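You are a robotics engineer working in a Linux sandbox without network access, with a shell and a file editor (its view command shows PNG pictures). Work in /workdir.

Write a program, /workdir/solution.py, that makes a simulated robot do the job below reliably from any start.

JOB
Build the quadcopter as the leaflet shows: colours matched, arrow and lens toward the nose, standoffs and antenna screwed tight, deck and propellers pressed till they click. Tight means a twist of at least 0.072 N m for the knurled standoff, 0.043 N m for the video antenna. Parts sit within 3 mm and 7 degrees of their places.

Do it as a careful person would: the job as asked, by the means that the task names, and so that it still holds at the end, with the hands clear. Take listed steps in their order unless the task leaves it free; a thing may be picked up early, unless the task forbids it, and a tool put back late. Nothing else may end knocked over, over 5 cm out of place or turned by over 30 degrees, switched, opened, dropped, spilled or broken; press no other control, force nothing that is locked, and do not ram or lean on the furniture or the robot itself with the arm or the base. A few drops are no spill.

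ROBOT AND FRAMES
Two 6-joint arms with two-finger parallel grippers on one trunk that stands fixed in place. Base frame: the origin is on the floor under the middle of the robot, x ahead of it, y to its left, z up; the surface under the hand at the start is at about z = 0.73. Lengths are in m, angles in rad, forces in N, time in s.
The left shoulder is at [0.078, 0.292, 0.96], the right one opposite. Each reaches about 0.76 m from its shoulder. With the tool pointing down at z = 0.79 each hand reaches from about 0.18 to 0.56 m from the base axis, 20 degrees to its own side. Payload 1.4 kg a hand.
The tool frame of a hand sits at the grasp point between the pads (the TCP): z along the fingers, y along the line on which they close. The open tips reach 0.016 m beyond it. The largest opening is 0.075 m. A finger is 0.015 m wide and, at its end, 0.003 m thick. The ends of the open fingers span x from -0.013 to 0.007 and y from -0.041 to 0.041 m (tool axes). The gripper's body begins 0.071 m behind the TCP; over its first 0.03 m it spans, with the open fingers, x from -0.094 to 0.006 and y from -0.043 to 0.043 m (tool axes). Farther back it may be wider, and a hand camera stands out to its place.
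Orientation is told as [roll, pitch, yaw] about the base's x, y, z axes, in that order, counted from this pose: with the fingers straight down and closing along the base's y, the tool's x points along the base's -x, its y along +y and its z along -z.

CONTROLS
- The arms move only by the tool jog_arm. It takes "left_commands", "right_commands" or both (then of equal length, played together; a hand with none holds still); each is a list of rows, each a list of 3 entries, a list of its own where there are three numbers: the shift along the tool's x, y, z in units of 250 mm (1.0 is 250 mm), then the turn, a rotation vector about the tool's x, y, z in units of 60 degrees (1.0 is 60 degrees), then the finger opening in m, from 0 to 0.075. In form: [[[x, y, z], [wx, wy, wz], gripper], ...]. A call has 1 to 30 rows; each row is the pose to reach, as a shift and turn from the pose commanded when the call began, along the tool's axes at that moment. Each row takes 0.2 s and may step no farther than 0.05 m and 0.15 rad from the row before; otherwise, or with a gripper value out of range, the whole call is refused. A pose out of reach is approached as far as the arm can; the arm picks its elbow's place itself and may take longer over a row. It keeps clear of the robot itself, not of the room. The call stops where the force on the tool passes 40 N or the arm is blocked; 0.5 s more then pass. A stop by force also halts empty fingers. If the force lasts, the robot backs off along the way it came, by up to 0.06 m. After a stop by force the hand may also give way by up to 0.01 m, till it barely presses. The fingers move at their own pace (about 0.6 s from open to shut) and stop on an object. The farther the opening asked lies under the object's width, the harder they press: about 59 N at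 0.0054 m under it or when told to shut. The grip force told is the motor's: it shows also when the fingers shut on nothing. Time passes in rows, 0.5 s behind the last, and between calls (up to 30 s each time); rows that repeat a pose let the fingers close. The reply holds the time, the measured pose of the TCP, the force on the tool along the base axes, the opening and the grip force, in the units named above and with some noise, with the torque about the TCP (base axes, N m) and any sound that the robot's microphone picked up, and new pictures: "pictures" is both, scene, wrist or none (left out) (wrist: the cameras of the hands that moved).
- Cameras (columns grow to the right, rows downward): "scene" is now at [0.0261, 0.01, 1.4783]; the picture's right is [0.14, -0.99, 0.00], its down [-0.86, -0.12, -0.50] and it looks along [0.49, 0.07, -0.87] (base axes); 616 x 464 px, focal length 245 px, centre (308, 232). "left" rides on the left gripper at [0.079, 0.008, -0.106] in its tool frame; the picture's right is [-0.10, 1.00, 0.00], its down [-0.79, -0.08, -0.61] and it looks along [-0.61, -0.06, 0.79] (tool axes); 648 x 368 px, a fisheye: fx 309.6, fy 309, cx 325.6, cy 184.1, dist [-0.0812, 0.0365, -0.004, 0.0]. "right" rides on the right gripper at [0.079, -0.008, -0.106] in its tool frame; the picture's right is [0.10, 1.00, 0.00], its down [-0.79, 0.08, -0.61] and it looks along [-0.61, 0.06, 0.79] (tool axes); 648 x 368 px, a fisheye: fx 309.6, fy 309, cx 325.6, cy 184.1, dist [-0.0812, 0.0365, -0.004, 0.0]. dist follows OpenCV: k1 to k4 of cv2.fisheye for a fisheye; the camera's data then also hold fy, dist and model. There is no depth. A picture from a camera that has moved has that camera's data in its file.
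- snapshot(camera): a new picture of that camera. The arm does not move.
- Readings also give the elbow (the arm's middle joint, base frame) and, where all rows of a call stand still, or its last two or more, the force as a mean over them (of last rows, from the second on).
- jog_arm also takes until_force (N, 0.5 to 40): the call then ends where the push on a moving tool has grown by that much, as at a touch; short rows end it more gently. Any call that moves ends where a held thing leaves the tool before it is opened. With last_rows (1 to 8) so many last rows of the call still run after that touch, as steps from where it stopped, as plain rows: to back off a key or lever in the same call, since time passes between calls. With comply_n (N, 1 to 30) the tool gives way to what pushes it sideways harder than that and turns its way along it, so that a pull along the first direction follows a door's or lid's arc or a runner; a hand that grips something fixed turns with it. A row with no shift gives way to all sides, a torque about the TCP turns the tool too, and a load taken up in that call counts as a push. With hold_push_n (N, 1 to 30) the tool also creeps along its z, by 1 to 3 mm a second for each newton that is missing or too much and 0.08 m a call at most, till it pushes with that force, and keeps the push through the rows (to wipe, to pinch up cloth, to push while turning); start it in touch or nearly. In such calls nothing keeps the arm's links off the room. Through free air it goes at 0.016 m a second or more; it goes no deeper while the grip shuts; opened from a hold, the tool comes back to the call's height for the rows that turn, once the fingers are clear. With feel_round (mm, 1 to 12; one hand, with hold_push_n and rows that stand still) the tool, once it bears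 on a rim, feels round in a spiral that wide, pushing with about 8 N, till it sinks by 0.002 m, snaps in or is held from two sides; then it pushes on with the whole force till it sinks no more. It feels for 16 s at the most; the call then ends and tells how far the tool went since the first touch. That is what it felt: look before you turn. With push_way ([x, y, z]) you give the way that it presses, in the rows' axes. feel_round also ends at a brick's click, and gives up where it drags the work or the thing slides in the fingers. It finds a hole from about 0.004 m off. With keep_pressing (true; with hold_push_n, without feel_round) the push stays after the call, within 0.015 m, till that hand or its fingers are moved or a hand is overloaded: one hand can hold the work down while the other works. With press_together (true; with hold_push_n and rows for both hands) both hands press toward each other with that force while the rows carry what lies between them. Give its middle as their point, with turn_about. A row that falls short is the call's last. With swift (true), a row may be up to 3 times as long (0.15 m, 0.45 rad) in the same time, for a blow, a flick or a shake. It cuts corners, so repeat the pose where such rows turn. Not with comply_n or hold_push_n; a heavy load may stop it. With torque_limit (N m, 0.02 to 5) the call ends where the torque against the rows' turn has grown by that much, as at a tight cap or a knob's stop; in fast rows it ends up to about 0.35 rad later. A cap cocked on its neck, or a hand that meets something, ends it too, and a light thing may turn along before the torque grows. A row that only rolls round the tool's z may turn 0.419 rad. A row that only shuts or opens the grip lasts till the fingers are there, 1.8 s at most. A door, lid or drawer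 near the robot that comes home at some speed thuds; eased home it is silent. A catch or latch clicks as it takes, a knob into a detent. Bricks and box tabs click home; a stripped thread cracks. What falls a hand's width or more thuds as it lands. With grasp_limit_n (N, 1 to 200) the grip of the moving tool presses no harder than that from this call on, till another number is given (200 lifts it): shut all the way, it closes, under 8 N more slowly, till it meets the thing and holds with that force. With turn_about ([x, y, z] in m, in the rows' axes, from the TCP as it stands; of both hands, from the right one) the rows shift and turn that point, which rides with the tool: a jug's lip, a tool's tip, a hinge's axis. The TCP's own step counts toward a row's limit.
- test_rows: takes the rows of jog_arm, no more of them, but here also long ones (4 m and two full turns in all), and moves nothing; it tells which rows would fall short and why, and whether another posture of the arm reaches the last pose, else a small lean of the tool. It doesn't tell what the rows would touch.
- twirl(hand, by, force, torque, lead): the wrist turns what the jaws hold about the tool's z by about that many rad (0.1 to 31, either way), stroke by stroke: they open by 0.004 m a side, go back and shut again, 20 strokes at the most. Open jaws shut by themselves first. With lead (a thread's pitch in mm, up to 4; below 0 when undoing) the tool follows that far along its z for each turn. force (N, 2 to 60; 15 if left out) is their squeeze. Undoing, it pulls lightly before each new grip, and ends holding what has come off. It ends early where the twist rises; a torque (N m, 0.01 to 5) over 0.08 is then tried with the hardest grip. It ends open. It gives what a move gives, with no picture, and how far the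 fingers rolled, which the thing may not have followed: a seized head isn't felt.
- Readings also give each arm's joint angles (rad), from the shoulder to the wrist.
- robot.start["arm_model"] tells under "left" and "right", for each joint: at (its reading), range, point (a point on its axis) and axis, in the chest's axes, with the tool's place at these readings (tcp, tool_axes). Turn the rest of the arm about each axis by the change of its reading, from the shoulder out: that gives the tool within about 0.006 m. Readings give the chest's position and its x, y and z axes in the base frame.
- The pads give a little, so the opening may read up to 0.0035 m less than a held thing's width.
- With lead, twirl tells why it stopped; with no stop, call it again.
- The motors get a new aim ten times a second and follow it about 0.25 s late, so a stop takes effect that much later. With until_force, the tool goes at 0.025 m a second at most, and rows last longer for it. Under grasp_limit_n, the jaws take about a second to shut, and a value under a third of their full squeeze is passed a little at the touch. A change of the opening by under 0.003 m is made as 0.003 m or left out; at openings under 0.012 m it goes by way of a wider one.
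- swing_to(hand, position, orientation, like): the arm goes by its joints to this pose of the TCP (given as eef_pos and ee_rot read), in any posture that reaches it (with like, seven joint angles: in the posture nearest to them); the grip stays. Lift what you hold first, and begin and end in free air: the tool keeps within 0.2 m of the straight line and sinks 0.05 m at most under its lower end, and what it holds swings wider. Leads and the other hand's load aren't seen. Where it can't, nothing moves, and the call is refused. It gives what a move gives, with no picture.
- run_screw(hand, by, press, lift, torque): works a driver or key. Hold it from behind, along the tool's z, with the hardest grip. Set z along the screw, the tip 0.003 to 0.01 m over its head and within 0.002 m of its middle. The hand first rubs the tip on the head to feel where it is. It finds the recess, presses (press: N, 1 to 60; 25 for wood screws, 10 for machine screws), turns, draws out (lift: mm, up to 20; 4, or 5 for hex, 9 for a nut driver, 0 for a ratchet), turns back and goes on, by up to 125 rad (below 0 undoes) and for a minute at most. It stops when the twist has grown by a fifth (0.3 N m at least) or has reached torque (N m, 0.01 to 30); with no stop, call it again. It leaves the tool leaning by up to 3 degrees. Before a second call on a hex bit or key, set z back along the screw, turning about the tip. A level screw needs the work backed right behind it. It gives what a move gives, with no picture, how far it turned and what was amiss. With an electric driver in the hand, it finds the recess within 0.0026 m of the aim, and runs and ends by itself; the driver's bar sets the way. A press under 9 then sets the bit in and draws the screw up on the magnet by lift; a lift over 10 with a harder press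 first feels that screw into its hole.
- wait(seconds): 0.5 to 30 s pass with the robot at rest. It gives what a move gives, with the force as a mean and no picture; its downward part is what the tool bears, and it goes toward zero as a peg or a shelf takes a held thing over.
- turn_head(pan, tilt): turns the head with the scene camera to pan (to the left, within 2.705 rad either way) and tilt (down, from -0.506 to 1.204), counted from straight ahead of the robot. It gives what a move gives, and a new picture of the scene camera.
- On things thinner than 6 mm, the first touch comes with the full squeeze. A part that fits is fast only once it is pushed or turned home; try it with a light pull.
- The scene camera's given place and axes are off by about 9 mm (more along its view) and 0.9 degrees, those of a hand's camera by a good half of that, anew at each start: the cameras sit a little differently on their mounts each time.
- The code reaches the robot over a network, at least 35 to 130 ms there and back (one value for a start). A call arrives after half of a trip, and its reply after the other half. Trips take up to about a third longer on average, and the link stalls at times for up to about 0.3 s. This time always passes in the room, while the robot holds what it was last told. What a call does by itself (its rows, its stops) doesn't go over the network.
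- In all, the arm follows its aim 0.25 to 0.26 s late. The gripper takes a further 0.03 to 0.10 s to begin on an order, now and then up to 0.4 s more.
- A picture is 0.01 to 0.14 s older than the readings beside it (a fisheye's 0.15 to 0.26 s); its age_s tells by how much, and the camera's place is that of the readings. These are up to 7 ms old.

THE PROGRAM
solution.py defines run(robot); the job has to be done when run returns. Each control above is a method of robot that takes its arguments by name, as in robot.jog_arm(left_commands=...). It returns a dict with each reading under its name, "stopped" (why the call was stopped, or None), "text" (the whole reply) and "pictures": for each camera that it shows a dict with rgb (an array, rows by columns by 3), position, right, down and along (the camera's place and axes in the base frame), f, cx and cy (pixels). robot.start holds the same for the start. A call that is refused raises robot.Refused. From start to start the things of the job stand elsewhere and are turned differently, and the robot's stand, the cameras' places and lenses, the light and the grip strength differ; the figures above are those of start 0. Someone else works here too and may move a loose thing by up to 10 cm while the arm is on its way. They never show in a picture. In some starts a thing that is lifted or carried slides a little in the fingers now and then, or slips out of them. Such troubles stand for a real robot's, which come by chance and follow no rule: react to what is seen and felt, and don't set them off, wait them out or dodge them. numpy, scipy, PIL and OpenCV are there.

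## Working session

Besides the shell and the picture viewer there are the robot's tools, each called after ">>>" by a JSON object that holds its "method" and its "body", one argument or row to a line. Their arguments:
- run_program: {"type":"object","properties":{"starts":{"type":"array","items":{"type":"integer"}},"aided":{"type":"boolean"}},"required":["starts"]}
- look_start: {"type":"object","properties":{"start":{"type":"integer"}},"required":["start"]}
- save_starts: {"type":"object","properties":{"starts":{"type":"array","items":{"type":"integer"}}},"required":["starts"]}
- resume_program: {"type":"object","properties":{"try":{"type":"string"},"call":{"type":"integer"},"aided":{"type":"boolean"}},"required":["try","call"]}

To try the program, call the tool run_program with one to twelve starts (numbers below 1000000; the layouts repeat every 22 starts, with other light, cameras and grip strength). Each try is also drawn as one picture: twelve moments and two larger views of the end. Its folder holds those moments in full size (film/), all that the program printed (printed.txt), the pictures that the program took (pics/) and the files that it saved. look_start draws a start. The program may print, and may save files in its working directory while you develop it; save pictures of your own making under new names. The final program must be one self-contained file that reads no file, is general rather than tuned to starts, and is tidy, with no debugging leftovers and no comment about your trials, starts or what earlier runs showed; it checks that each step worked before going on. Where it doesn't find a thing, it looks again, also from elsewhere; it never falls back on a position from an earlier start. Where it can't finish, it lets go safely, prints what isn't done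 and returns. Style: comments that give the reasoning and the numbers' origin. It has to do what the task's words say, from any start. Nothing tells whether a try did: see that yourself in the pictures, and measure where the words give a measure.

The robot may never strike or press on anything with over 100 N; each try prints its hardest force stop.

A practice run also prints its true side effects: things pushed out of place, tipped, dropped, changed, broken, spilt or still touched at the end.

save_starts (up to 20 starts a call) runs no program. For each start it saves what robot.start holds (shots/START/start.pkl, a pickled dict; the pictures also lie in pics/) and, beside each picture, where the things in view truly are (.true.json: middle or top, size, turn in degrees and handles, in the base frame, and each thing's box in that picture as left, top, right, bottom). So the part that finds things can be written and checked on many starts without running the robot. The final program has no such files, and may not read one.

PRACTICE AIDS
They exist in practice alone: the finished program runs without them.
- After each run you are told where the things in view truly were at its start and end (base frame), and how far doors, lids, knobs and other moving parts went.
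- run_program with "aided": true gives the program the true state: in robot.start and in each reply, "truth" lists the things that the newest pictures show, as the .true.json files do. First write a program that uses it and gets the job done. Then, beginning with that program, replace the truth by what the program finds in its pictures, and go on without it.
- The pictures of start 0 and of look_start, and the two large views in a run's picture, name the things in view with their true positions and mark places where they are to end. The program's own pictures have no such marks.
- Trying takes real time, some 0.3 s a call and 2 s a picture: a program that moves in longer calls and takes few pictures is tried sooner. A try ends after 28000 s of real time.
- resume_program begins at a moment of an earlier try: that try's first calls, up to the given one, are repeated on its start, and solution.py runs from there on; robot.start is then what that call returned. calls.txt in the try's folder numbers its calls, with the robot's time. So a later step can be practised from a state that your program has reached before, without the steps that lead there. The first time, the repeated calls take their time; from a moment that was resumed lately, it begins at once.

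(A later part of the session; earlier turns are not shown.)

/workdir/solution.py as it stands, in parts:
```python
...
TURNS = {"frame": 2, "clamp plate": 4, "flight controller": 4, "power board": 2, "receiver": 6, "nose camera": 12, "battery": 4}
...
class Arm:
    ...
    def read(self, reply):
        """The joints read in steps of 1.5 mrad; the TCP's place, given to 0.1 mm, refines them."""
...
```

```bash
cd /workdir; (./py mock.py 48 > o1.txt 2>&1 &) ; cat src/a0_base.py src/aa_paint.py src/d_arm.py; sed -n 1,58p src/e_belief.py
```

```text
import re
from contextlib import suppress
from functools import cached_property, lru_cache, partial

import cv2
import numpy as np
from scipy.linalg import block_diag
from scipy.spatial import ConvexHull
from scipy.spatial.transform import Rotation

MM = 1e-3
DEG = np.pi / 180
UP = np.array([0.0, 0.0, 1.0])


# ---------------------------------------------------------------------------
# Poses are 4 x 4 matrices, in metres. Most functions also take stacks of them.
# ---------------------------------------------------------------------------

def rot(axis, a):
    R, i, j = np.zeros(np.shape(a) + (3, 3)), (axis + 1) % 3, (axis + 2) % 3
    R[..., axis, axis] = 1
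    R[..., i, i] = R[..., j, j] = np.cos(a)
    R[..., j, i], R[..., i, j] = np.sin(a), -np.sin(a)
    return R


rot_x, rot_y, rot_z = (partial(rot, axis) for axis in range(3))


def rot_of(vector):
    return cv2.Rodrigues(np.asarray(vector, float))[0]


def vector_of(R):
    return Rotation.from_matrix(R).as_rotvec()


def pose(R=None, p=(0, 0, 0)):
    R = np.eye(3) if R is None else R
    T = np.zeros(np.broadcast_shapes(R.shape[:-2], np.shape(p)[:-1]) + (4, 4))
    T[..., :3, :3], T[..., :3, 3], T[..., 3, 3] = R, p, 1
    return T


def inv(T):
    return pose(T[:3, :3].T, -T[:3, :3].T @ T[:3, 3])


def apply(T, points):
    return np.asarray(points, float) @ T[:3, :3].T + T[:3, 3]


def shifted(T, by):
    return pose(T[..., :3, :3], T[..., :3, 3] + by)


def raised(T, by):
    return shifted(T, np.multiply.outer(by, UP))


def moved(T, step):
    """T shifted by step[:3] and turned about its own origin by step[3:]."""
    return pose(rot_of(step[3:]) @ T[..., :3, :3], T[..., :3, 3] + step[:3])


def step_between(A, B):
    """The step that moved() needs to get from A to B."""
    return np.r_[B[:3, 3] - A[:3, 3], vector_of(B[:3, :3] @ A[:3, :3].T)]


def spread(xy, z, tilt, yaw):
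    """A pose's covariance from standard deviations in mm and degrees."""
    return np.diag(np.array([xy * MM, xy * MM, z * MM, tilt * DEG, tilt * DEG, yaw * DEG]) ** 2)


def norm(v):
    return float(np.linalg.norm(v))


def unit(v):
    return v / np.maximum(np.linalg.norm(v, axis=-1, keepdims=True), 1e-12)


def distances(A, B):
    """From each of the points A to each of the points B."""
    return np.sqrt(sum((A[..., :, None, k] - B[..., None, :, k]) ** 2 for k in range(A.shape[-1])))


def wrap(a):
    return (a + np.pi) % (2 * np.pi) - np.pi


def yaw_of(T):
    return np.arctan2(T[1, 0] - T[0, 1], T[0, 0] + T[1, 1])


def angle_between(a, b):
    return float(np.arctan2(norm(np.cross(a, b)), np.dot(a, b)))


def swing(a, b):
    """The least rotation that takes the direction a to b."""
    return rot_of(unit(np.cross(a, b)) * angle_between(a, b))


# ---------------------------------------------------------------------------
# Colours relative to the table's: log brightness of upper and of side faces and
# its spread; hue as red - green and green - blue, and its spread along and across.
# ---------------------------------------------------------------------------

PAINTS = {
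    "table": (0.05, -0.25, 0.10, 0.000, 0.000, 0.020, 0.020),
    "black": (-0.86, -1.06, 0.21, -0.020, -0.090, 0.045, 0.030),
    "orange": (-0.35, -0.66, 0.22, 0.470, 0.280, 0.130, 0.035),
    "red": (-0.47, -0.80, 0.22, 0.660, -0.005, 0.180, 0.035),
    "blue": (-0.33, -0.67, 0.20, -0.220, -0.590, 0.140, 0.030),
    "steel": (-0.05, -0.30, 0.35, -0.020, -0.090, 0.070, 0.090),
    "brass": (-0.20, -0.40, 0.22, 0.170, 0.420, 0.090, 0.020),
    "grey": (-0.02, -0.25, 0.11, -0.050, -0.116, 0.022, 0.012),
    "green": (-0.62, -0.75, 0.18, -0.360, 0.200, 0.110, 0.050),
    "purple": (-0.29, -0.60, 0.17, 0.105, -0.560, 0.140, 0.022),
    "white": (0.36, -0.10, 0.13, -0.032, -0.078, 0.020, 0.012),
    "yellow": (-0.10, -0.35, 0.18, 0.150, 0.550, 0.100, 0.020),
    "teal": (-0.29, -0.45, 0.18, -0.460, 0.035, 0.110, 0.030),
    "hole": (-1.00, -1.50, 0.30, -0.010, -0.030, 0.050, 0.035),
    "finger": (-0.85, -1.05, 0.28, -0.025, -0.070, 0.040, 0.020),
    "slate": (-0.50, -0.74, 0.22, -0.050, 0.010, 0.060, 0.050),
    "chip": (-0.98, -1.00, 0.20, -0.250, 0.090, 0.120, 0.040),
    "pad": (-0.30, -0.40, 0.18, -0.010, 0.310, 0.070, 0.080),
    "pack": (-0.52, -0.88, 0.14, -0.023, -0.065, 0.036, 0.016),
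    "print": (0.32, 0.05, 0.18, -0.026, -0.048, 0.022, 0.012),
    "label": (0.48, 0.20, 0.16, -0.034, -0.125, 0.050, 0.025),
}
PAINT_NO = {name: i for i, name in enumerate(PAINTS)}


# ---------------------------------------------------------------------------
# The arms. Links and joint ranges are those of robot.start["arm_model"].
# ---------------------------------------------------------------------------

JOINT_LOW = np.array([-2.583, -1.536, 0.035, -1.536, 0.035, -2.059])
JOINT_HIGH = np.array([3.019, 2.059, 3.054, 1.536, 3.107, 2.059])
LINKS = np.array([(0.02, 0, 0), (0, 0, 0.264), (-0.06, 0, 0.245), (0, 0, 0.074), (0.044, 0, 0.1663)])
# The weights (N) that each joint bears: of the elbow, the two parts of the wrist, and the hand.
WEIGHTS = np.triu(np.ones((6, 4)), -1)[[0, 1, 2, 3, 4, 4]] * (12.3, 4.9, 3.9, 6.9)
# How far a joint trails its aim while it moves (rad): its friction over its stiffness (N m/rad). The shoulder's
# friction grows with its load (rad for each N m). A joint sticks and slips, so a step finer than FINEST does more harm than good.
TRAIL = np.array([0.0028, 0.0056, 0.006, 0.0044, 0.0055, 0.005])
TRAIL_BY_LOAD = np.array([0, 0.0009, 0, 0, 0, 0])
STIFFNESS = np.array([80, 80, 80, 10, 10, 10])
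FINEST = np.array([0.0012, 0.0008, 0.001, 0.0015, 0.0025, 0.003])
# The robot doesn't tell its aim. That drifts a little with each move, and after a stop it is only roughly known.
DRIFT, LOST = spread(0.3, 0.3, 0.03, 0.03), spread(4, 4, 0.5, 0.5)
WIDEST = 0.075
FULL = 200  # as a limit to the grip's force, this lifts it
DOWN = np.diag([-1.0, 1.0, -1.0])  # the tool's axes with the fingers straight down
BALLS = np.r_[np.full(12, 0.042), 0.072, 0.042, 0.042]  # radii
# The robot refuses poses at which it would meet itself. By test_rows, it takes its open hand as these balls (place in
# the tool's axes, and radius), and its trunk ends in a shelf with this front, underside and top. That is true to 4 mm.
HAND_BALLS = np.array([(83, 0, -127, 25), (-45, 0, -115, 53)] + [
    (x, side * y, z, r) for side in (1, -1) for x, y, z, r in ((-86, 55, -62, 19), (-2, 38, 0, 20), (-2, 52, -56, 22), (-36, 28, -59, 46))]) * MM
SHELF = (0.156, 0.796, 0.857)


class Arm:
    """The kinematics of one arm, its readings, and what it was last told."""

    def __init__(self, name, reply):
        self.name = name
        self.side = 1 if name == "right" else -1
        self.base = np.array([0.06, -0.3 * self.side, 0.96])
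        self.parked = np.array([-0.1 if name == "right" else -0.5, 0.1, 1.7, 1.25, np.pi / 2, 0])
        self.read(reply)
        self.aim, self.opening, self.limit = self.q.copy(), min(self.gap, WIDEST), FULL
        self.doubt, self.step = LOST, np.zeros(6)  # the aim's covariance, and the joints' last step if it was a free one
        self.wary = 0.0  # more room to keep from the robot's own body, after it has refused a pose

    def chain(self, q):
        """Points on the six joint axes, the axes, and the tool's pose."""
        A = rot_z(self.side * q[..., 0])
        p = self.base + A @ LINKS[0]
        points, axes = [self.base + 0 * p], [self.side * A[..., 2]]
        for k in (1, 2, 3):
            points.append(p)
            axes.append(A[..., 1])
            A = A @ rot_y(q[..., k])
            p = p + A @ LINKS[k]
        B = A @ rot_x(self.side * (q[..., 4] - np.pi / 2)) @ rot_z(self.side * q[..., 5])
        axes += [self.side * A[..., 0], self.side * B[..., 2]]
        return np.stack(points + [p, p], axis=-2), np.stack(axes, axis=-2), pose(B, p + B @ LINKS[4])

    def forward(self, q):
        return self.chain(q)[2]

    def jacobian(self, q, point):
        points, axes, _ = self.chain(q)
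        return np.vstack([np.cross(axes, point - points).T, axes.T])

    def loads(self, q):
        """Roughly, the torques of the arm's weight, taken to sit at the elbow, the wrist and the hand."""
        points, axes, T = self.chain(q)
        masses = np.concatenate([points[..., 2:5, :], (T @ (-0.03, 0, -0.1, 1))[..., None, :3]], axis=-2)
        moments = WEIGHTS @ masses - WEIGHTS.sum(axis=1)[:, None] * points
        return moments[..., 0] * axes[..., 1] - moments[..., 1] * axes[..., 0]

    def balls(self, q):
        """The middles of balls that cover the arm from the shoulder to the wrist, then the palm, the camera and the fingers."""
        points, axes, T = self.chain(q)
        shoulder, elbow, fourth, wrist = (points[..., k, :] for k in (1, 2, 3, 4))
        links = [a + (b - a) * k / 4 for a, b in ((shoulder, elbow), (elbow, fourth)) for k in range(4)]
        hand = [(T @ (x, 0, z, 1))[..., :3] for x, z in ((-0.044, -0.085), (0.07, -0.113), (-0.01, -0.02))]
        return np.stack([shoulder - 0.06 * UP] + links + [fourth, wrist, wrist - 0.063 * self.side * axes[..., 4, :]] + hand, axis=-2)

    def clearance(self, q, gap):
        """The room between the hand and the robot's own upper arm and trunk."""
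        T, links = self.forward(q), self.balls(q)
        at = HAND_BALLS[:, :3] @ T[..., :3, :3].swapaxes(-1, -2) + T[..., None, :3, 3]
        at += np.sign(HAND_BALLS[:, 1:2]) * (T[..., :3, 1] * (np.maximum(np.asarray(gap)[..., None], 0.04) - WIDEST) / 2)[..., None, :]
        x, _, z = np.moveaxis(np.concatenate([at, links[..., 9:12, :]], axis=-2), -1, 0)
        shelf = np.hypot(np.maximum(x - SHELF[0], 0), z - np.clip(z, *SHELF[1:]))
        own = distances(links[..., :8, :], at).min(axis=-2) - BALLS[0] - HAND_BALLS[:, 3]
        return np.minimum(own.min(axis=-1), (shelf - np.r_[HAND_BALLS[:, 3], BALLS[9:12]]).min(axis=-1))

    def trail(self, q):
        return TRAIL + TRAIL_BY_LOAD * np.abs(self.loads(q))

    def bend(self, q, point, force):
        """How far past its place each joint is aimed for a push straight down at that point of the tool: by its share
        of the push over its stiffness. So the soft wrist doesn't tip what it holds or push it sideways."""
        points, axes, T = self.chain(q)
        levers = (T @ np.r_[point, 1])[..., None, :3] - points
        return force * (levers[..., 0] * axes[..., 1] - levers[..., 1] * axes[..., 0]) / STIFFNESS

    def inverse(self, T):
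        """The elbow-up joint angles for a tool pose; out of reach, the elbow is straight."""
        wrist = T[..., :3, 3] - T[..., :3, :3] @ LINKS[4] - self.base
        heading = np.arctan2(wrist[..., 1], wrist[..., 0])
        M = rot_z(-heading) @ T[..., :3, :3]
        pitch = np.arctan2(M[..., 0, 2], M[..., 2, 2]) % (2 * np.pi)
        out = np.hypot(wrist[..., 0], wrist[..., 1]) - LINKS[0, 0] - LINKS[3, 2] * np.sin(pitch)
        up = wrist[..., 2] - LINKS[3, 2] * np.cos(pitch)
        a, b = LINKS[1, 2], np.hypot(LINKS[2, 0], LINKS[2, 2])
        bend = np.arccos(np.clip((out * out + up * up - a * a - b * b) / (2 * a * b), -1, 1))
        shoulder = np.arctan2(out, up) - np.arctan2(b * np.sin(bend), a + b * np.cos(bend))
        elbow = bend + np.arctan2(-LINKS[2, 0], LINKS[2, 2])
        return np.stack([self.side * heading, shoulder, elbow, pitch - shoulder - elbow,
                         np.pi / 2 - self.side * np.arcsin(np.clip(M[..., 1, 2], -1, 1)),
                         self.side * np.arctan2(M[..., 1, 0], M[..., 1, 1])], axis=-1)

    def read(self, reply):
        """The joints read in steps of 1.5 mrad; the TCP's place, given to 0.1 mm, refines them."""
        q = np.delete(reply[self.name + "_joint angles"], 2)
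        p = self.forward(q)[:3, 3]
        J = self.jacobian(q, p)[:3]
        miss = np.array(reply[self.name + "_eef_pos"]) - p
        self.q = q + J.T @ np.linalg.solve(J @ J.T + np.eye(3) * 0.1 ** 2, miss)
        self.gap = reply[self.name + "_finger_gap"]
        self.squeeze = reply[self.name + "_finger_force"]
        self.force = np.array(reply.get(self.name + "_mean force") or reply[self.name + "_ft_force"])
        self.torque = np.array(reply[self.name + "_wrist_torque"])

    def aims_along(self, path):
        """Aims that draw each joint along the path against its friction; one that is there is left alone."""
        aims, aim, at = [], self.q, self.q
        for q, trail in zip(path, self.trail(np.array(path))):
            moves = np.abs(q - at) > FINEST
            aim = np.where(moves, q + np.sign(q - at) * trail, aim)
            at = np.where(moves, q, at)
            aims.append(aim)
        return aims

    def learn(self):
        """In free air the aim lies just ahead of each joint's last step, give or take 2.5 mrad and 0.6 mm."""
        trail, moved_on = self.trail(self.q), np.abs(self.step) > 0.003
        miss = np.where(moved_on, self.q + np.sign(self.step) * trail, np.clip(self.aim, self.q - 1.5 * trail, self.q + 1.5 * trail)) - self.aim
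        if np.abs(miss).max() > 0.02 and norm(self.force) < 6:  # far more than friction explains
            self.doubt = 25 * LOST
        G = np.linalg.inv(self.jacobian(self.q, self.forward(self.q)[:3, 3]))
        H = G * (miss != 0)[:, None]
        gain = self.doubt @ H.T @ np.linalg.inv(H @ (self.doubt + spread(0.6, 0.6, 0, 0)) @ H.T + np.eye(6) * 0.0025 ** 2)
        self.aim, self.doubt, self.step = self.aim + G @ gain @ miss, self.doubt - gain @ H @ self.doubt, np.zeros(6)

    def fill(self, aims):
        """The aims with more between them, so that no row passes 0.05 m or 0.15 rad."""
        rows, last = [], self.aim
        for aim in np.clip(aims, JOINT_LOW + 0.01, JOINT_HIGH - 0.01):
            for n in range(1, 200):
                between = np.linspace(last, aim, n + 1)
                poses = self.forward(between)
                steps = np.array([step_between(A, B) for A, B in zip(poses, poses[1:])]).reshape(-1, 2, 3)
                if (np.linalg.norm(steps, axis=2) < (0.048, 0.144)).all():
                    break
            rows += list(between[1:])
            last = aim
        return rows

    def rows(self, aims, opening):
        poses = inv(self.forward(self.aim)) @ self.forward(np.array(aims))
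        return [[(T[:3, 3] / 0.25).tolist(), (vector_of(T[:3, :3]) / (60 * DEG)).tolist(), float(opening)]
                for T in poses]


# ---------------------------------------------------------------------------
# One Kalman filter holds the errors of everything that is not known exactly:
# the joints' zeros, the cameras' mounts, and the pose of each thing relative to
# what carries it. So every picture improves the hands' calibration as well.
# ---------------------------------------------------------------------------

TABLE = 0.73


def lever(by):
    """Takes a small motion to the same motion told at a point that lies so far off."""
    A = np.eye(6)
    A[:3, 3:] = np.cross(np.eye(3), by).T
    return A


def twice(R):
    return np.kron(np.eye(2), R)


class Belief:
    def __init__(self):
        self.P = np.zeros((0, 0))
        self.bodies = []

    def enter(self, body, covariance):
        n, m = len(self.P), len(covariance)
        self.P = np.pad(self.P, (0, m))
        self.P[n:, n:] = covariance
        self.bodies.append(body)
        return slice(n, n + m)

    def update(self, H, information, pull):
        """Takes in a measurement of H x, given as its information matrix and vector."""
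        PH = self.P @ H.T
        gain = PH @ np.linalg.inv(np.eye(len(H)) + information @ H @ PH)
        P = self.P - gain @ information @ PH.T
        self.P = (P + P.T) / 2
        step = gain @ pull
        for body in self.bodies:
            body.correct(step[body.index])

    def save(self):
        return self.P.copy(), [dict(vars(body)) for body in self.bodies]

    def restore(self, saved):
        self.P = saved[0].copy()
        for body, state in zip(self.bodies, saved[1]):
            vars(body).update(state)

    def transform(self, index, rows):
        """The errors at index become rows times all the errors."""
        self.P[index] = rows @ self.P
        self.P[:, index] = self.P @ rows.T
```

```bash
cd /workdir; cat src/i_grips.py; cat src/k_plan.py
```

```text
# ---------------------------------------------------------------------------
# The ways to hold each thing, and the ways it can lie.
# ---------------------------------------------------------------------------

def across_y(width, x0, x1, z0, z1):
    """Two faces for the pads: the pose of a rectangle midway between them, its size, and their distance (mm)."""
    return [(pose(None, np.array([(x0 + x1) / 2, 0, (z0 + z1) / 2]) * MM), (x1 - x0, z1 - z0), width)]


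def spun(pinches, turn, x=0):
    return [(pose(rot_z(turn), (x * MM, 0, 0)) @ T, size, width) for T, size, width in pinches]


def across_x(*numbers):
    return spun(across_y(*numbers), np.pi / 2)


def all_round(width, z0, z1, x=0):
    return [pinch for k in range(8) for pinch in spun(across_y(width, -1.5, 1.5, z0, z1), k * np.pi / 8, x)]


def square(width, z0, z1):
    return across_y(width, -width / 2, width / 2, z0, z1) + across_x(width, -width / 2, width / 2, z0, z1)


PINCHES = {
    "frame": across_x(64, -34, 34, BED - 3, BED) + across_x(29, 47, 73, BED, BED + 9) + across_x(33, -65, -43, BED, BED + 8),
    "clamp plate": square(58, 0, 3) + [pinch for a in DIAGONALS for pinch in spun(across_y(28.6, 11.5, 14.5, 3, 25.5), a - np.pi / 4)]
    + [pinch for a in DIAGONALS[:2] for pinch in spun(across_y(39.4, -1.5, 1.5, 3, 25.5), a)],
    "standoff": all_round(12, 0, 30) + [(pose(rot_x(np.pi / 2), (0, 0, 18 * MM)), (7, 7), 36)],
    "power board": square(36, 0, 8.8),
    "flight controller": square(36, 0, 11.5),
    "receiver": across_y(16, -13, 13, 0, 19) + across_x(26, -8, 8, 0, 19),
    "nose camera": across_x(22, -11, 11, 0, 22.4),
    "antenna": all_round(15, 55.8, 70.8),
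    "deck": across_x(37.6, -34, 34, 3, 12.6) + across_y(68, -18, 18, 3, 12.6),
    "battery": across_x(30, -28, 28, 1.6, 25.7) + across_y(60, -13, 13, 1.6, 25.7),
}
for _colour in ("red", "blue"):
    PINCHES[_colour + " arm"] = across_y(15.9, 42, 71, BED, BED + 5.2) + all_round(27.4, 24, 37, MOTOR)
    PINCHES[_colour + " propeller"] = all_round(13.1, 0, 12)
PAD_MIDDLE = np.array([-0.0015, 0, 0.010])  # of the circle that fits into the end of a pad
SPARE = 0.0035  # between an open finger and the thing
# What is screwed is held from straight above, with the fingertips at this height (mm): on a standoff, over the plate's pins.
SCREWED = {"standoff": 24.3, "antenna": 58}
PRESSED = ("deck", "red propeller", "blue propeller")


@lru_cache(None)
def centre_of_mass(shape):
    return np.average(shape.middles, axis=0, weights=[ConvexHull(points).volume for points, _ in shape.solids])


@lru_cache(None)
def grips(kind):
    """The tool's poses in the thing's axes, the widths, and the costs. A grip is the better the more
    of the pads it uses, against turning too, and the nearer it is to the middle of the weight."""
    x, z = (v.ravel() for v in np.meshgrid(np.arange(-25, 6, 1.0), np.arange(-8.5, 16, 1.0)))
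    pad = np.c_[x, 0 * x, z][x > -7.4 - 0.736 * (16 - z)] * MM - PAD_MIDDLE
    leans = np.array([rot_y(k * 7.5 * DEG) @ DOWN @ flip for k in range(48) for flip in (np.eye(3), rot_z(np.pi))])
    weight, found, known = centre_of_mass(SHAPES[kind]), [], {}
    for T, size, width in PINCHES[kind]:
        if size not in known:
            half = np.array(size) / 2
            u = np.linspace(-1, 1, 2 * int(min(half[0] / 4, 3)) + 3) * (half[0] - 2) if half[0] > 4 else (-4.6, -3.3, 0, 3.3, 4.6)
            v = np.linspace(-half[1] + min(6.3, half[1] * 4), half[1] + 4.8, 5 + int(half[1] / 2))
            spots = np.array([(a, 0, b) for a in u for b in v]) * MM
            on = (pad @ leans.transpose(0, 2, 1))[:, None] + spots[:, None]
            inside = (np.abs(on[..., ::2]) < half * MM).all(axis=-1)
            area = inside.sum(axis=-1)
            # On a narrow face the pad needn't reach beyond the middle.
            i, j = np.nonzero((area >= 12) & ((half[0] > 4) | (np.outer(leans[:, 0, 2], spots[:, 0]) < -0.3 * np.abs(spots[:, 0]) + 1e-9)))
            on, inside, area = on[i, j], inside[i, j, :, None], area[i, j]
            middle = (on * inside).sum(axis=1) / area[:, None]
            lever_arm = np.sqrt((((on - middle[:, None]) * inside) ** 2).sum(axis=(1, 2)) / area)
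            known[size] = pose(leans[i], spots[j] - leans[i] @ PAD_MIDDLE), middle, 25 / area + 0.003 / lever_arm
        poses, middle, cost = known[size]
        off = np.linalg.norm(apply(T, middle) - weight, axis=1)
        found.append((T @ poses, np.full(len(cost), width * MM), cost + off / 0.04 + (size[0] < 8 and width > 20) * 3))
    if kind in SCREWED:
        poses = pose(rot_z(np.arange(24) * 15 * DEG) @ DOWN, (0, 0, (SCREWED[kind] + 16) * MM))
        found.append((poses, np.full(24, PINCHES[kind][0][2] * MM), np.full(24, 2.0)))
    return [np.concatenate(column) for column in zip(*found)]


@lru_cache(None)
def rests(kind):
    """The turns in which the thing lies stably, the most upright first: on those faces of its hull that its weight is over."""
    shape = SHAPES[kind]
    hull, weight = ConvexHull(shape.corners), centre_of_mass(shape)
    normals, offsets = hull.equations[:, :3], hull.equations[:, 3]
    feet = weight - normals * (normals @ weight + offsets)[:, None]
    stable = (feet @ normals.T + offsets).max(axis=1) < 1e-6
    areas = np.linalg.norm(np.cross(*np.diff(shape.corners[hull.simplices], axis=1).transpose(1, 0, 2)), axis=1)
    areas = (normals @ normals.T > 0.9995) @ areas
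    downs = []
    for i in np.argsort(-areas):
        if stable[i] and areas[i] > areas.max() / 8 and all((spins(kind) @ normals[i] @ down).max() < np.cos(20 * DEG) for down in downs):
            downs.append(normals[i])
    return [swing(down, -UP) if down[2] < 0.999 else rot_x(np.pi) for down in sorted(downs, key=lambda down: down[2])]


# ---------------------------------------------------------------------------
# Plans: which hand and grip, where to set a thing down in between, where to build.
# ---------------------------------------------------------------------------

HOVER = 0.045  # a hand looks from this far above where it is to go
RELEASE = 0.0016  # between a finger and the thing that it lets go


def leaning(poses):
    """The cost of a hand's lean, and of one finger standing lower than the other."""
    lean, roll = np.arccos(np.clip(-poses[..., 2, 2], -1, 1)), np.arcsin(np.minimum(np.abs(poses[..., 2, 1]), 1))
    cost = (np.maximum(lean - 10 * DEG, 0) / (30 * DEG)) ** 2 + (roll / (16 * DEG)) ** 2
    return np.where((lean < 64 * DEG) & (roll < 40 * DEG), cost, np.inf)


def posture(world, ground, hand, tools, gaps, push=0):
    """The cost of the arm's posture at each tool pose and above it, with the other arm parked. For a push (N)
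    the arm is aimed well past its place, and the robot must allow that posture too."""
    q, other, gaps = hand.joints_for(tools), world.other(hand).arm, np.broadcast_to(gaps, len(tools))
    cost = strain(hand, q, gaps)
    i = np.flatnonzero(np.isfinite(cost))
    balls = hand.arm.balls(q[i])
    cost[i] = np.maximum(cost[i], strain(hand, hand.joints_for(raised(tools[i], HOVER)), gaps[i]))
    if push:
        cost[i] += np.minimum(strain(hand, q[i] + hand.arm.bend(q[i], PAD_MIDDLE, push), gaps[i], -0.05), 10) / 2
    cost[i[ground.bars(balls) | (between_arms(balls, other.balls(other.parked)) < 0.01)]] = np.inf
    return cost


def best_few(costs, count):
    i = np.argsort(costs)[:count]
    return i[np.isfinite(costs[i])]


def footprint():
    """Points all over the frame with its arms on, and where the fingers will hold these."""
    arms = [(r, w) for r in range(45, 141, 12) for w in (-8, 8)] + [(MOTOR, 15), (MOTOR, -15), (58, 18), (58, -18)]
    body = [(x, y) for x in (-18, 0, 18) for y in range(-88, 80, 11)] + [(x, y) for x in (-36, 36) for y in (-24, -8, 8, 24)]
    flat = np.vstack([body] + [np.array(arms) @ rot_z(a)[:2, :2].T for a in DIAGONALS])
    return np.c_[flat, np.zeros(len(flat))] * MM


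FOOTPRINT = footprint()


def rooms(world, sites, things):
    """How far the quadcopter, built at each site, stays from each of the things."""
    cells = None
    for thing in things:
        ground = Ground(thing.pieces(), (0.1, -0.5), (0.7, 0.5))
        if cells is None:
            cells = ground.cells(FOOTPRINT @ sites[:, :3, :3].transpose(0, 2, 1) + sites[:, None, :3, 3])
        yield ground.room()[cells].min(axis=1) if ground.top.any() else np.ones(len(sites))


def choose_sites(world):
    """Poses for the frame and their costs: clear of what is fixed, with few things to be put aside, with the
    screws where a hand can turn them upright (0.47 m from its shoulder) and the motors in reach and over the table.
    The things to be screwed lie on the right and the propellers on the left."""
    x, y, yaw = (v.ravel() for v in np.meshgrid(np.arange(0.29, 0.495, 0.01), np.arange(-0.3, 0.305, 0.01), np.arange(36) * 10 * DEG))
    sites = np.concatenate([world.frame.pose[None], pose(rot_z(yaw), np.c_[x, y, TABLE + 0 * x])])
    cost = np.r_[0, np.full(len(x), 1.0)]
    screws, motors = CORNERS + [(0, -79)], [(MOTOR * np.cos(a), MOTOR * np.sin(a)) for a in DIAGONALS]
    for points, far, scale in ((screws, 0.42, 0.025), (motors, 0.5, 0.05)):
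        at = (sites[:, :2, :2] @ np.transpose(points) * MM).transpose(0, 2, 1) + sites[:, None, :2, 3]
        reach = distances(at, np.array([hand.arm.base[:2] for hand in world.hands]))
        awkward = (np.maximum(reach - far, 0) / scale) ** 2 + (np.maximum(0.3 - reach, 0) / 0.04) ** 2
        cost += (awkward + ((1, 0) if points is screws else (0, 1))).min(axis=2).max(axis=1)
    cost += (np.maximum(world.table[0] - SHAPES["table"].high[0] + 0.03 - at[..., 0].min(axis=1), 0) / 0.005) ** 2
    cost += (np.maximum(SHELF[0] + 0.125 - at[..., 0].min(axis=1), 0) / 0.012) ** 2
    keep = np.r_[0, np.flatnonzero(cost < 16)]
    sites, cost, things = sites[keep], cost[keep], world.known(world.frame)
    for thing, room in zip(things, rooms(world, sites, things)):
        if thing.kind in FIXED + ("antenna",):
            cost += np.where(room < 0.006, np.inf, 3 * np.maximum(1 - room / (0.08 if thing is world.leaflet else 0.03), 0) ** 2)
        else:
            cost += np.clip((0.03 - room) / 0.018, 0, 1) ** 2 * 1.5
    chosen = [0]
    for i in best_few(cost, 3000):
        if len(chosen) < 12 and all(abs(wrap(yaw_of(sites[i]) - yaw_of(sites[k]))) > 15 * DEG for k in chosen[1:]):
            chosen.append(i)
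    return sites[chosen], cost[chosen]


def rakes():
    """The tool's poses, leaning every way, that have the lowest fingertip at the origin; and the hand's skin at each."""
    turns = np.array([rot_z(a * np.pi / 12) @ rot_y(-lean * DEG) @ rot_z(b * np.pi / 4) @ DOWN
                      for lean in (10, 25, 37, 46, 52, 57) for a in range(24) for b in range(8)])
    skin = (SKIN[:, :3] + np.outer(SKIN[:, 3], (0, RAKE_GAP / 2, 0))) @ turns.transpose(0, 2, 1)
    heights = np.where(SKIN[:, 4] < 0.012, skin[..., 2], np.inf)
    lowest = (heights < heights.min(axis=1, keepdims=True) + 0.001)[..., None]
    tips = (skin * lowest).sum(axis=1) / lowest.sum(axis=1)
    keep = (skin[..., 2] - tips[:, 2:]).min(axis=1) > -0.015
    return pose(turns, -tips)[keep], (skin - tips[:, None])[keep].astype(np.float32)


RAKE_GAP, RAKE_LENGTHS = 0.012, [4, 6, 9, 12]  # m, cm
RAKES, RAKE_SKIN = rakes()


class Plan:
    def __init__(self, cost=np.inf, hand=None, grip=None, width=None, goal=None, number=None):
        """goal: where this grip takes the thing; number: which of the targets that is, or None for a stop on the way."""
        self.cost, self.hand, self.grip, self.width, self.goal, self.number = cost, hand, grip, width, goal, number


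class Planner:
    """Weighs all the grips on one thing."""

    def __init__(self, world, thing, shunned=(), gone=()):
        """shunned: (hand, tool pose) that have failed; gone: things to leave out of account."""
        self.world, self.thing, self.shunned = world, thing, shunned
        self.grips, self.widths, self.costs = grips(thing.kind)
        self.ground = world.ground(thing, *gone)

    @cached_property
    def starts(self):
        """Each hand's costs of the grips on the thing where it lies."""
        own = self.costs + self.alone(self.thing.pose)
        return {hand: self.reach(hand, self.thing.pose[None], own, SPARE)[0] for hand in self.world.hands}

    def alone(self, T):
        """The costs that the thing's own shape and its tilt give the grips."""
        tools, middle = T @ self.grips, apply(T, self.thing.shape.middle)[:2]
        cost = leaning(tools)
        i = np.flatnonzero(np.isfinite(cost) & (self.thing.parent not in self.world.hands))
        cost[i] += 0.3 * Ground([(self.thing.shape, T)], middle - 0.15, middle + 0.15).cramp(tools[i], self.widths[i] + 2 * SPARE)
        return cost

    def posture(self, hand, tools, gaps, push=0):
        cost = np.concatenate([posture(self.world, self.ground, hand, tools[k:k + 4000], gaps[k:k + 4000], push)
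                               for k in range(0, len(tools) + 1, 4000)])
        for failed, T in self.shunned:
            if failed is hand:
                near = (np.linalg.norm(tools[:, :3, 3] - T[:3, 3], axis=1) < 0.04) * (tools[:, :3, :3] * T[:3, :3]).sum(axis=(1, 2))
                cost += 4 * np.exp((near - 3) / 0.15)
        return cost

    def reach(self, hand, poses, costs, spare, within=np.inf, push=0):
        """The costs, with those of taking each grip on the thing at each of the poses. The best postures have their
        room checked first, and no more once they can't come within so much of the best."""
        i = np.flatnonzero(np.isfinite(costs))
        tools, gaps = (poses[:, None] @ self.grips[i]).reshape(-1, 4, 4), np.tile(self.widths[i], len(poses)) + 2 * spare
        rough = np.tile(costs[i], len(poses)) + self.posture(hand, tools, gaps, push)
        order, full = best_few(rough, 15000), np.full(len(rough), np.inf)
        for k in range(0, len(order), 500):
            j = order[k:k + 500]
            if full.min() + within < rough[j[0]]:
                break
            full[j] = rough[j] + self.ground.cramp(tools[j], gaps[j])
        result = np.full((len(poses), len(costs)), np.inf)
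        result[:, i] = full.reshape(len(poses), len(i))
        return result

    def sampled(self, poses, costs, spare, among=800):
        """Each hand's costs at the poses, for a sample of the better grips only."""
        few = {hand: np.where(np.isin(np.arange(len(some)), best_few(some, among)[::7]), some, np.inf) for hand, some in costs.items()}
        return {hand: self.reach(hand, poses, some, spare) for hand, some in few.items()}

    def best(self, costs, goals, numbers):
        """The cheapest plan, from each hand's costs by goal and grip."""
        hand = min(costs, key=lambda hand: costs[hand].min())
        k, g = np.unravel_index(costs[hand].argmin(), costs[hand].shape)
        return Plan(costs[hand][k, g], hand, self.grips[g], self.widths[g], goals[k], numbers[k])

    def stops(self, R):
        """Poses for the thing, so turned, at a few free places away from where the quadcopter is built, and their costs.
        The best places have room around them and are in easy reach of both hands."""
        world, ground, shape = self.world, self.ground, self.thing.shape
        turns = pose(rot_z(np.arange(12) * np.pi / 6)) @ resting(shape, R)
        outlines = shape.points[shape.rank < 80 / len(shape.rank)] @ turns[:, :3, :3].transpose(0, 2, 1) + turns[:, None, :3, 3]
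        at = np.stack(np.meshgrid(np.arange(0.25, 0.7, 0.01), np.arange(-0.55, 0.55, 0.01), TABLE), axis=-1).reshape(-1, 3)
        free = ground.room(apply(world.site, FOOTPRINT) if world.site is not None else None, world.table)
        at = at[free[ground.cells(at)] > 0.01]
        room = np.stack([free[ground.cells(at[:, None] + outline)].min(axis=1) for outline in outlines], axis=1)
        reach = np.abs(distances(at[:, :2], np.array([hand.arm.base[:2] for hand in world.hands])) - 0.37)
        cost = ((reach.min(axis=1) / 0.1) ** 2 + reach.max(axis=1) / 0.15 + (np.maximum(SHELF[0] + 0.19 - at[:, 0], 0) / 0.05) ** 2
                + np.linalg.norm(at - self.thing.middle, axis=1))
        cost = np.where(room > 0.008, cost[:, None] + np.maximum(0.05 - room, 0) / 0.02, np.inf)
        spots, left = [], cost.min(axis=1)
        while len(spots) < 7 and np.isfinite(left).any():
            spots.append(left.argmin())
            left[np.linalg.norm(at - at[spots[-1]], axis=1) < 0.07] = np.inf
        i, k = np.nonzero(np.isfinite(cost[spots]))
        return shifted(turns[k], at[spots][i]), (cost[spots][i, k] - cost.min(initial=99)) / 2

    def by_way_of(self, R, ends):
        """The best plan to set the thing down so turned. ends: each hand's costs of the grips at the targets."""
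        stops, awkward = self.stops(R)
        if not len(stops):
            return Plan()
        own = self.alone(stops[0])
        # Where no grip leads on to a target, a stop that is more upright and nearer is still a step ahead.
        onward = np.full(len(stops), 25 + 10 * np.arccos(np.clip(R[2, 2], -1, 1))) if ends else np.zeros(len(stops))
        for costs in self.sampled(stops, {hand: costs + own for hand, costs in ends.items()}, SPARE).values():
            onward = np.minimum(onward, costs.min(axis=1))
        there = self.sampled(stops, {hand: costs + own for hand, costs in self.starts.items()}, RELEASE)
        return self.best({hand: costs + (onward + awkward)[:, None] + 3 for hand, costs in there.items()}, stops, [None] * len(stops))

    def rests(self):
        """The ways in which the thing can lie, each as near to its present turn as its symmetry allows."""
        return [max(R @ spins(self.thing.kind), key=lambda R: R[2] @ self.thing.pose[2, :3]) for R in rests(self.thing.kind)]

    def aside(self):
        """A plan to put the thing out of the way as it lies."""
        return self.by_way_of(max(self.rests(), key=lambda R: R[2] @ self.thing.pose[2, :3]), {})

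    def from_hand(self, hand):
        """A plan to set down what the hand already holds, in any way that it can lie, or else as it hangs.
        Where the fingertips reach below it, it is let go as much higher."""
        self.widths, self.costs, self.starts, plans = np.array([hand.width]), np.zeros(1), {hand: np.zeros(1)}, []
        for R, extra in [(R, 0) for R in self.rests()] + [(self.thing.pose[:3, :3], 50)]:
            T = resting(self.thing.shape, R)
            lift = max(0.0012 - apply(T @ inv(self.thing.local), SKIN[:, :3])[:, 2].min(), 0)
            self.grips = (inv(T) @ raised(T @ inv(self.thing.local), lift))[None]
            plan = self.by_way_of(R, {})
            if np.isfinite(plan.cost):
                plans.append(Plan(plan.cost + extra + (lift / 0.002) ** 2, goal=raised(plan.goal, lift)))
        return min(plans, key=lambda plan: plan.cost, default=Plan())

    def onto(self, targets, extra=0):
        """A plan to take the thing to one of the targets, or a step toward it."""
        own = self.alone(targets[0])
        if self.thing.kind in SCREWED:
            own[:-24] = np.inf
        extra, push = np.reshape(extra, (-1, 1)), 22 * (self.thing.kind in PRESSED)
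        direct = {hand: self.reach(hand, targets, start + own, RELEASE, 0, push) + extra for hand, start in self.starts.items()}
        plan = self.best(direct, targets, range(len(targets)))
        if plan.cost > 12:
            ends = {hand: (self.reach(hand, targets, self.costs + own, RELEASE, 1, push) + extra).min(axis=0) for hand in self.starts}
            for k, R in enumerate(self.rests()):
                if k == 1:  # from here on, a grip that sets the thing upright somewhere is good enough
                    righting = self.costs + self.alone(raised(resting(self.thing.shape, rests(self.thing.kind)[0]), TABLE)) + 8
                    ends = {hand: np.minimum(costs, righting) for hand, costs in ends.items()}
                if R[2, 2] > min(self.thing.pose[2, 2], 0.9) - 0.3 and plan.cost > 12 + 12 * (k > 0):
                    plan = min(plan, self.by_way_of(R, ends), key=lambda plan: plan.cost)
        return plan

    def at_rest(self):
        """A plan to grip the thing and leave it where it is."""
        return self.best({hand: costs[None] for hand, costs in self.starts.items()}, [self.thing.pose], [0])

    def crosswise(self):
        """A plan to grip a motor arm by its motor, with the fingers closing across the arm."""
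        unfit = np.where((self.widths > 0.02) & (np.abs(self.grips[:, 1, 1]) > 0.9), 0, np.inf)
        return self.best({hand: (costs + unfit)[None] for hand, costs in self.starts.items()}, [self.thing.pose], [0])

    def ways_out(self):
        """Straight ways on which the thing can slide, by direction and length, and the costs of gripping it at their ends."""
        thing, table = self.thing, self.world.table[:2]
        ways = (rot_z(np.arange(16) * np.pi / 8)[:, None, :, 0] * np.c_[RAKE_LENGTHS] * 0.01).reshape(-1, 3)
        outline = apply(thing.pose, thing.shape.points[thing.shape.rank < 150 / len(thing.shape.rank)])
        swept = outline + ways[:, None, None] * np.linspace(0.1, 1.1, 21)[:, None, None]
        blocked = (self.ground.top[self.ground.cells(swept)] * 1e-4 + TABLE > swept[..., 2] + 0.0015).mean(axis=(1, 2)) > 0.002
        ends = thing.middle[:2] + ways[:, :2]
        inside = (SHAPES["table"].high[:2] - np.abs(ends - table)).min(axis=1)
        # Where there is no grip yet, nearer to the hands' best reach and farther from the edge is still a step ahead.
        reach = np.abs(distances(ends, np.array([hand.arm.base[:2] for hand in self.world.hands])) - 0.37).min(axis=1)
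        cost = 12 + reach / 0.015 + np.maximum(0.1 - inside, 0) / 0.005
        own = self.costs + self.alone(thing.pose)
        for costs in self.sampled(shifted(thing.pose, ways), dict.fromkeys(self.world.hands, own), SPARE, 3000).values():
            cost = np.minimum(cost, costs.min(axis=1) + reach / 0.05)
        return ways.reshape(16, 4, 3), np.where(blocked | (inside < 0.02), np.inf, cost).reshape(16, 4)

    def hooks(self, way):
        """Tool poses at which the fingers reach down behind the thing, to draw it along that way, and their costs: the
        farther they would have to rise to slip over it, also when they land up to 6 mm short, and the more nearly they
        bear in line with its weight, the better."""
        shape, T = self.thing.shape, self.thing.pose
        weight, near = apply(T, centre_of_mass(shape)), SKIN[:, 4] < 0.03
        own = Ground([(shape, T)], weight[:2] - 0.2, weight[:2] + 0.2)
        spots = np.r_[weight[:2], TABLE] - np.outer(np.arange(-0.01, shape.radius + 0.025, 0.002), way)
        lifts = np.stack([own.top[own.cells(RAKE_SKIN[:, near] + spot)] * np.float32(1e-4) - RAKE_SKIN[:, near, 2] for spot in spots], axis=1)
        lift = np.maximum(lifts.max(axis=2), 0.002)
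        short = np.stack([np.pad(lift, ((0, 0), (k, 0)), "edge")[:, :len(spots)] for k in range(11)])
        cost = np.tensordot((4, 4, 3, 1), np.exp((short - np.maximum.accumulate(short[::-1])[::-1])[:4] / 0.003), 1)
        i, j = np.nonzero((cost < 8.5) & (np.arange(len(spots)) <= (cost - 2 * spots @ way / 0.01).argmin(axis=1)[:, None]))
        bearing = lifts[i, j - 4] > lift[i, j - 4, None] - 0.001
        aside = np.abs((np.cross(RAKE_SKIN[i][:, near], way)[..., 2] * bearing).sum(axis=1)) / np.maximum(bearing.sum(axis=1), 1)
        at = spots[j] + lift[i, j, None] * UP
        clear = own.passes(RAKE_SKIN[i][:, ~near] + at[:, None], 0 * SKIN[~near, 4]) > 1
        digging = np.maximum(RAKES[i, :3, 2] @ way, 0)  # a finger that points the way jams against the table
        return shifted(RAKES[i], at)[clear], (2 * cost[i, j] + aside / 0.003 + 2 * (1 + RAKES[i, 2, 2]) + 25 * digging)[clear]

    def rake(self):
        """A plan to draw the thing along the table with the fingers behind it. They reach farther so than any grip
        does, as the hand can lie over on its side, and they need little room."""
        plan, (ways, onward) = Plan(), self.ways_out()
        for k in best_few(onward.min(axis=1), 7):
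            tools, awkward = self.hooks(unit(ways[k, 0]))
            for hand in self.world.hands:
                cost = awkward + self.posture(hand, tools, np.full(len(tools), RAKE_GAP))
                i = best_few(cost, 1000)
                cost = cost[i] + self.ground.cramp(tools[i], RAKE_GAP)
                for T, first in zip(tools[i[best_few(cost, 15)]], np.sort(cost)):
                    path = shifted(T, np.outer(np.arange(1, 13) * 0.01, unit(ways[k, 0])))
                    worst = np.maximum.accumulate(posture(self.world, self.ground, hand, path, RAKE_GAP) / 2 + self.ground.cramp(path, RAKE_GAP))
                    total = first + worst[np.array(RAKE_LENGTHS) - 1] + onward[k]
                    if total.min() < plan.cost:
                        plan = Plan(total.min(), hand, inv(self.thing.pose) @ T, 0.0, shifted(self.thing.pose, ways[k, total.argmin()]))
        return plan
```

```bash
cd /workdir; head -c 300 src/a0_base.py; ./py - <<'EOF'
p='src/a0_base.py';s=open(p).read()
if not s.startswith('"""'):
    open(p,'w').write('''"""Builds the quadcopter in the leaflet's order.

The hand cameras survey the table, and each thing is found by fitting its shape to the pictures. Each part is then
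picked up, looked at in the fingers, guided onto its pins or into its socket, screwed or pressed home where the task
asks for that, and checked. After any trouble the program looks again and goes on from how things are.
"""
'''+s)
EOF
sleep 45; tail -8 o1.txt; cat src/*.py > solution.py; ./py -c "import solution; print('ok')"; grep -n "open(\|pickle\|truth\|print(" solution.py; wc solution.py
```

```text
import re
from contextlib import suppress
from functools import cached_property, lru_cache, partial

import cv2
import numpy as np
from scipy.linalg import block_diag
from scipy.spatial import ConvexHull
from scipy.spatial.transform import Rotation

MM = 1e-3
DEG = np.pi / 180
UP = np.array([0.0, 0.ok
1745:def footprint():
1753:FOOTPRINT = footprint()
2577:            print("Trying again:", trouble)
2902:    print("Not done: " + ", ".join(builder.undone()) if builder.undone() else "The quadcopter is built.")
  2902  20062 157239 solution.py
```

```bash
cd /workdir; sleep 25; pgrep -fa mock; tail -12 o1.txt | cut -c1-200
```

```text
48 cpu 83 robot 1500 679 131 frame:l7/6> l0/2 site [0.44 0.16] 160 | arm:l34/8 | arm:l0/3 | arm:l0/3 | arm:l38/5 | plate:l22/6 | stand:r45/16> l0/3 L3.7 | stand:r0/20> r37/12> l0/3 L3.7 | stand:r38/37
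```

```bash
cd /workdir; fold -w 200 o1.txt | tail -12
```

```text
48 cpu 83 robot 1500 679 131 frame:l7/6> l0/2 site [0.44 0.16] 160 | arm:l34/8 | arm:l0/3 | arm:l0/3 | arm:l38/5 | plate:l22/6 | stand:r45/16> l0/3 L3.7 | stand:r0/20> r37/12> l0/3 L3.7 | stand:r38/37
> l37/13> l0/3 L3.7 | stand:r23/6> rake90 r38/29> l37/14> l0/3 L3.7 over3 sq sq sq sq over3 HIT(13, [0.51, 0.06, 0.75]) | stand:L3.7 | stand:L3.7 | stand:L3.7 | stand:L3.7 | board:l8/4 | contr:r8/8> l
7/3 | recei:l15/2 | camer:r15/2 | anten:l0/3 L3.7 | deck:r30/3 | batte:r52/7 | prope:l7/4 | prope:l7/4 | prope:l7/3 | prope:l52/18> l15/4
```

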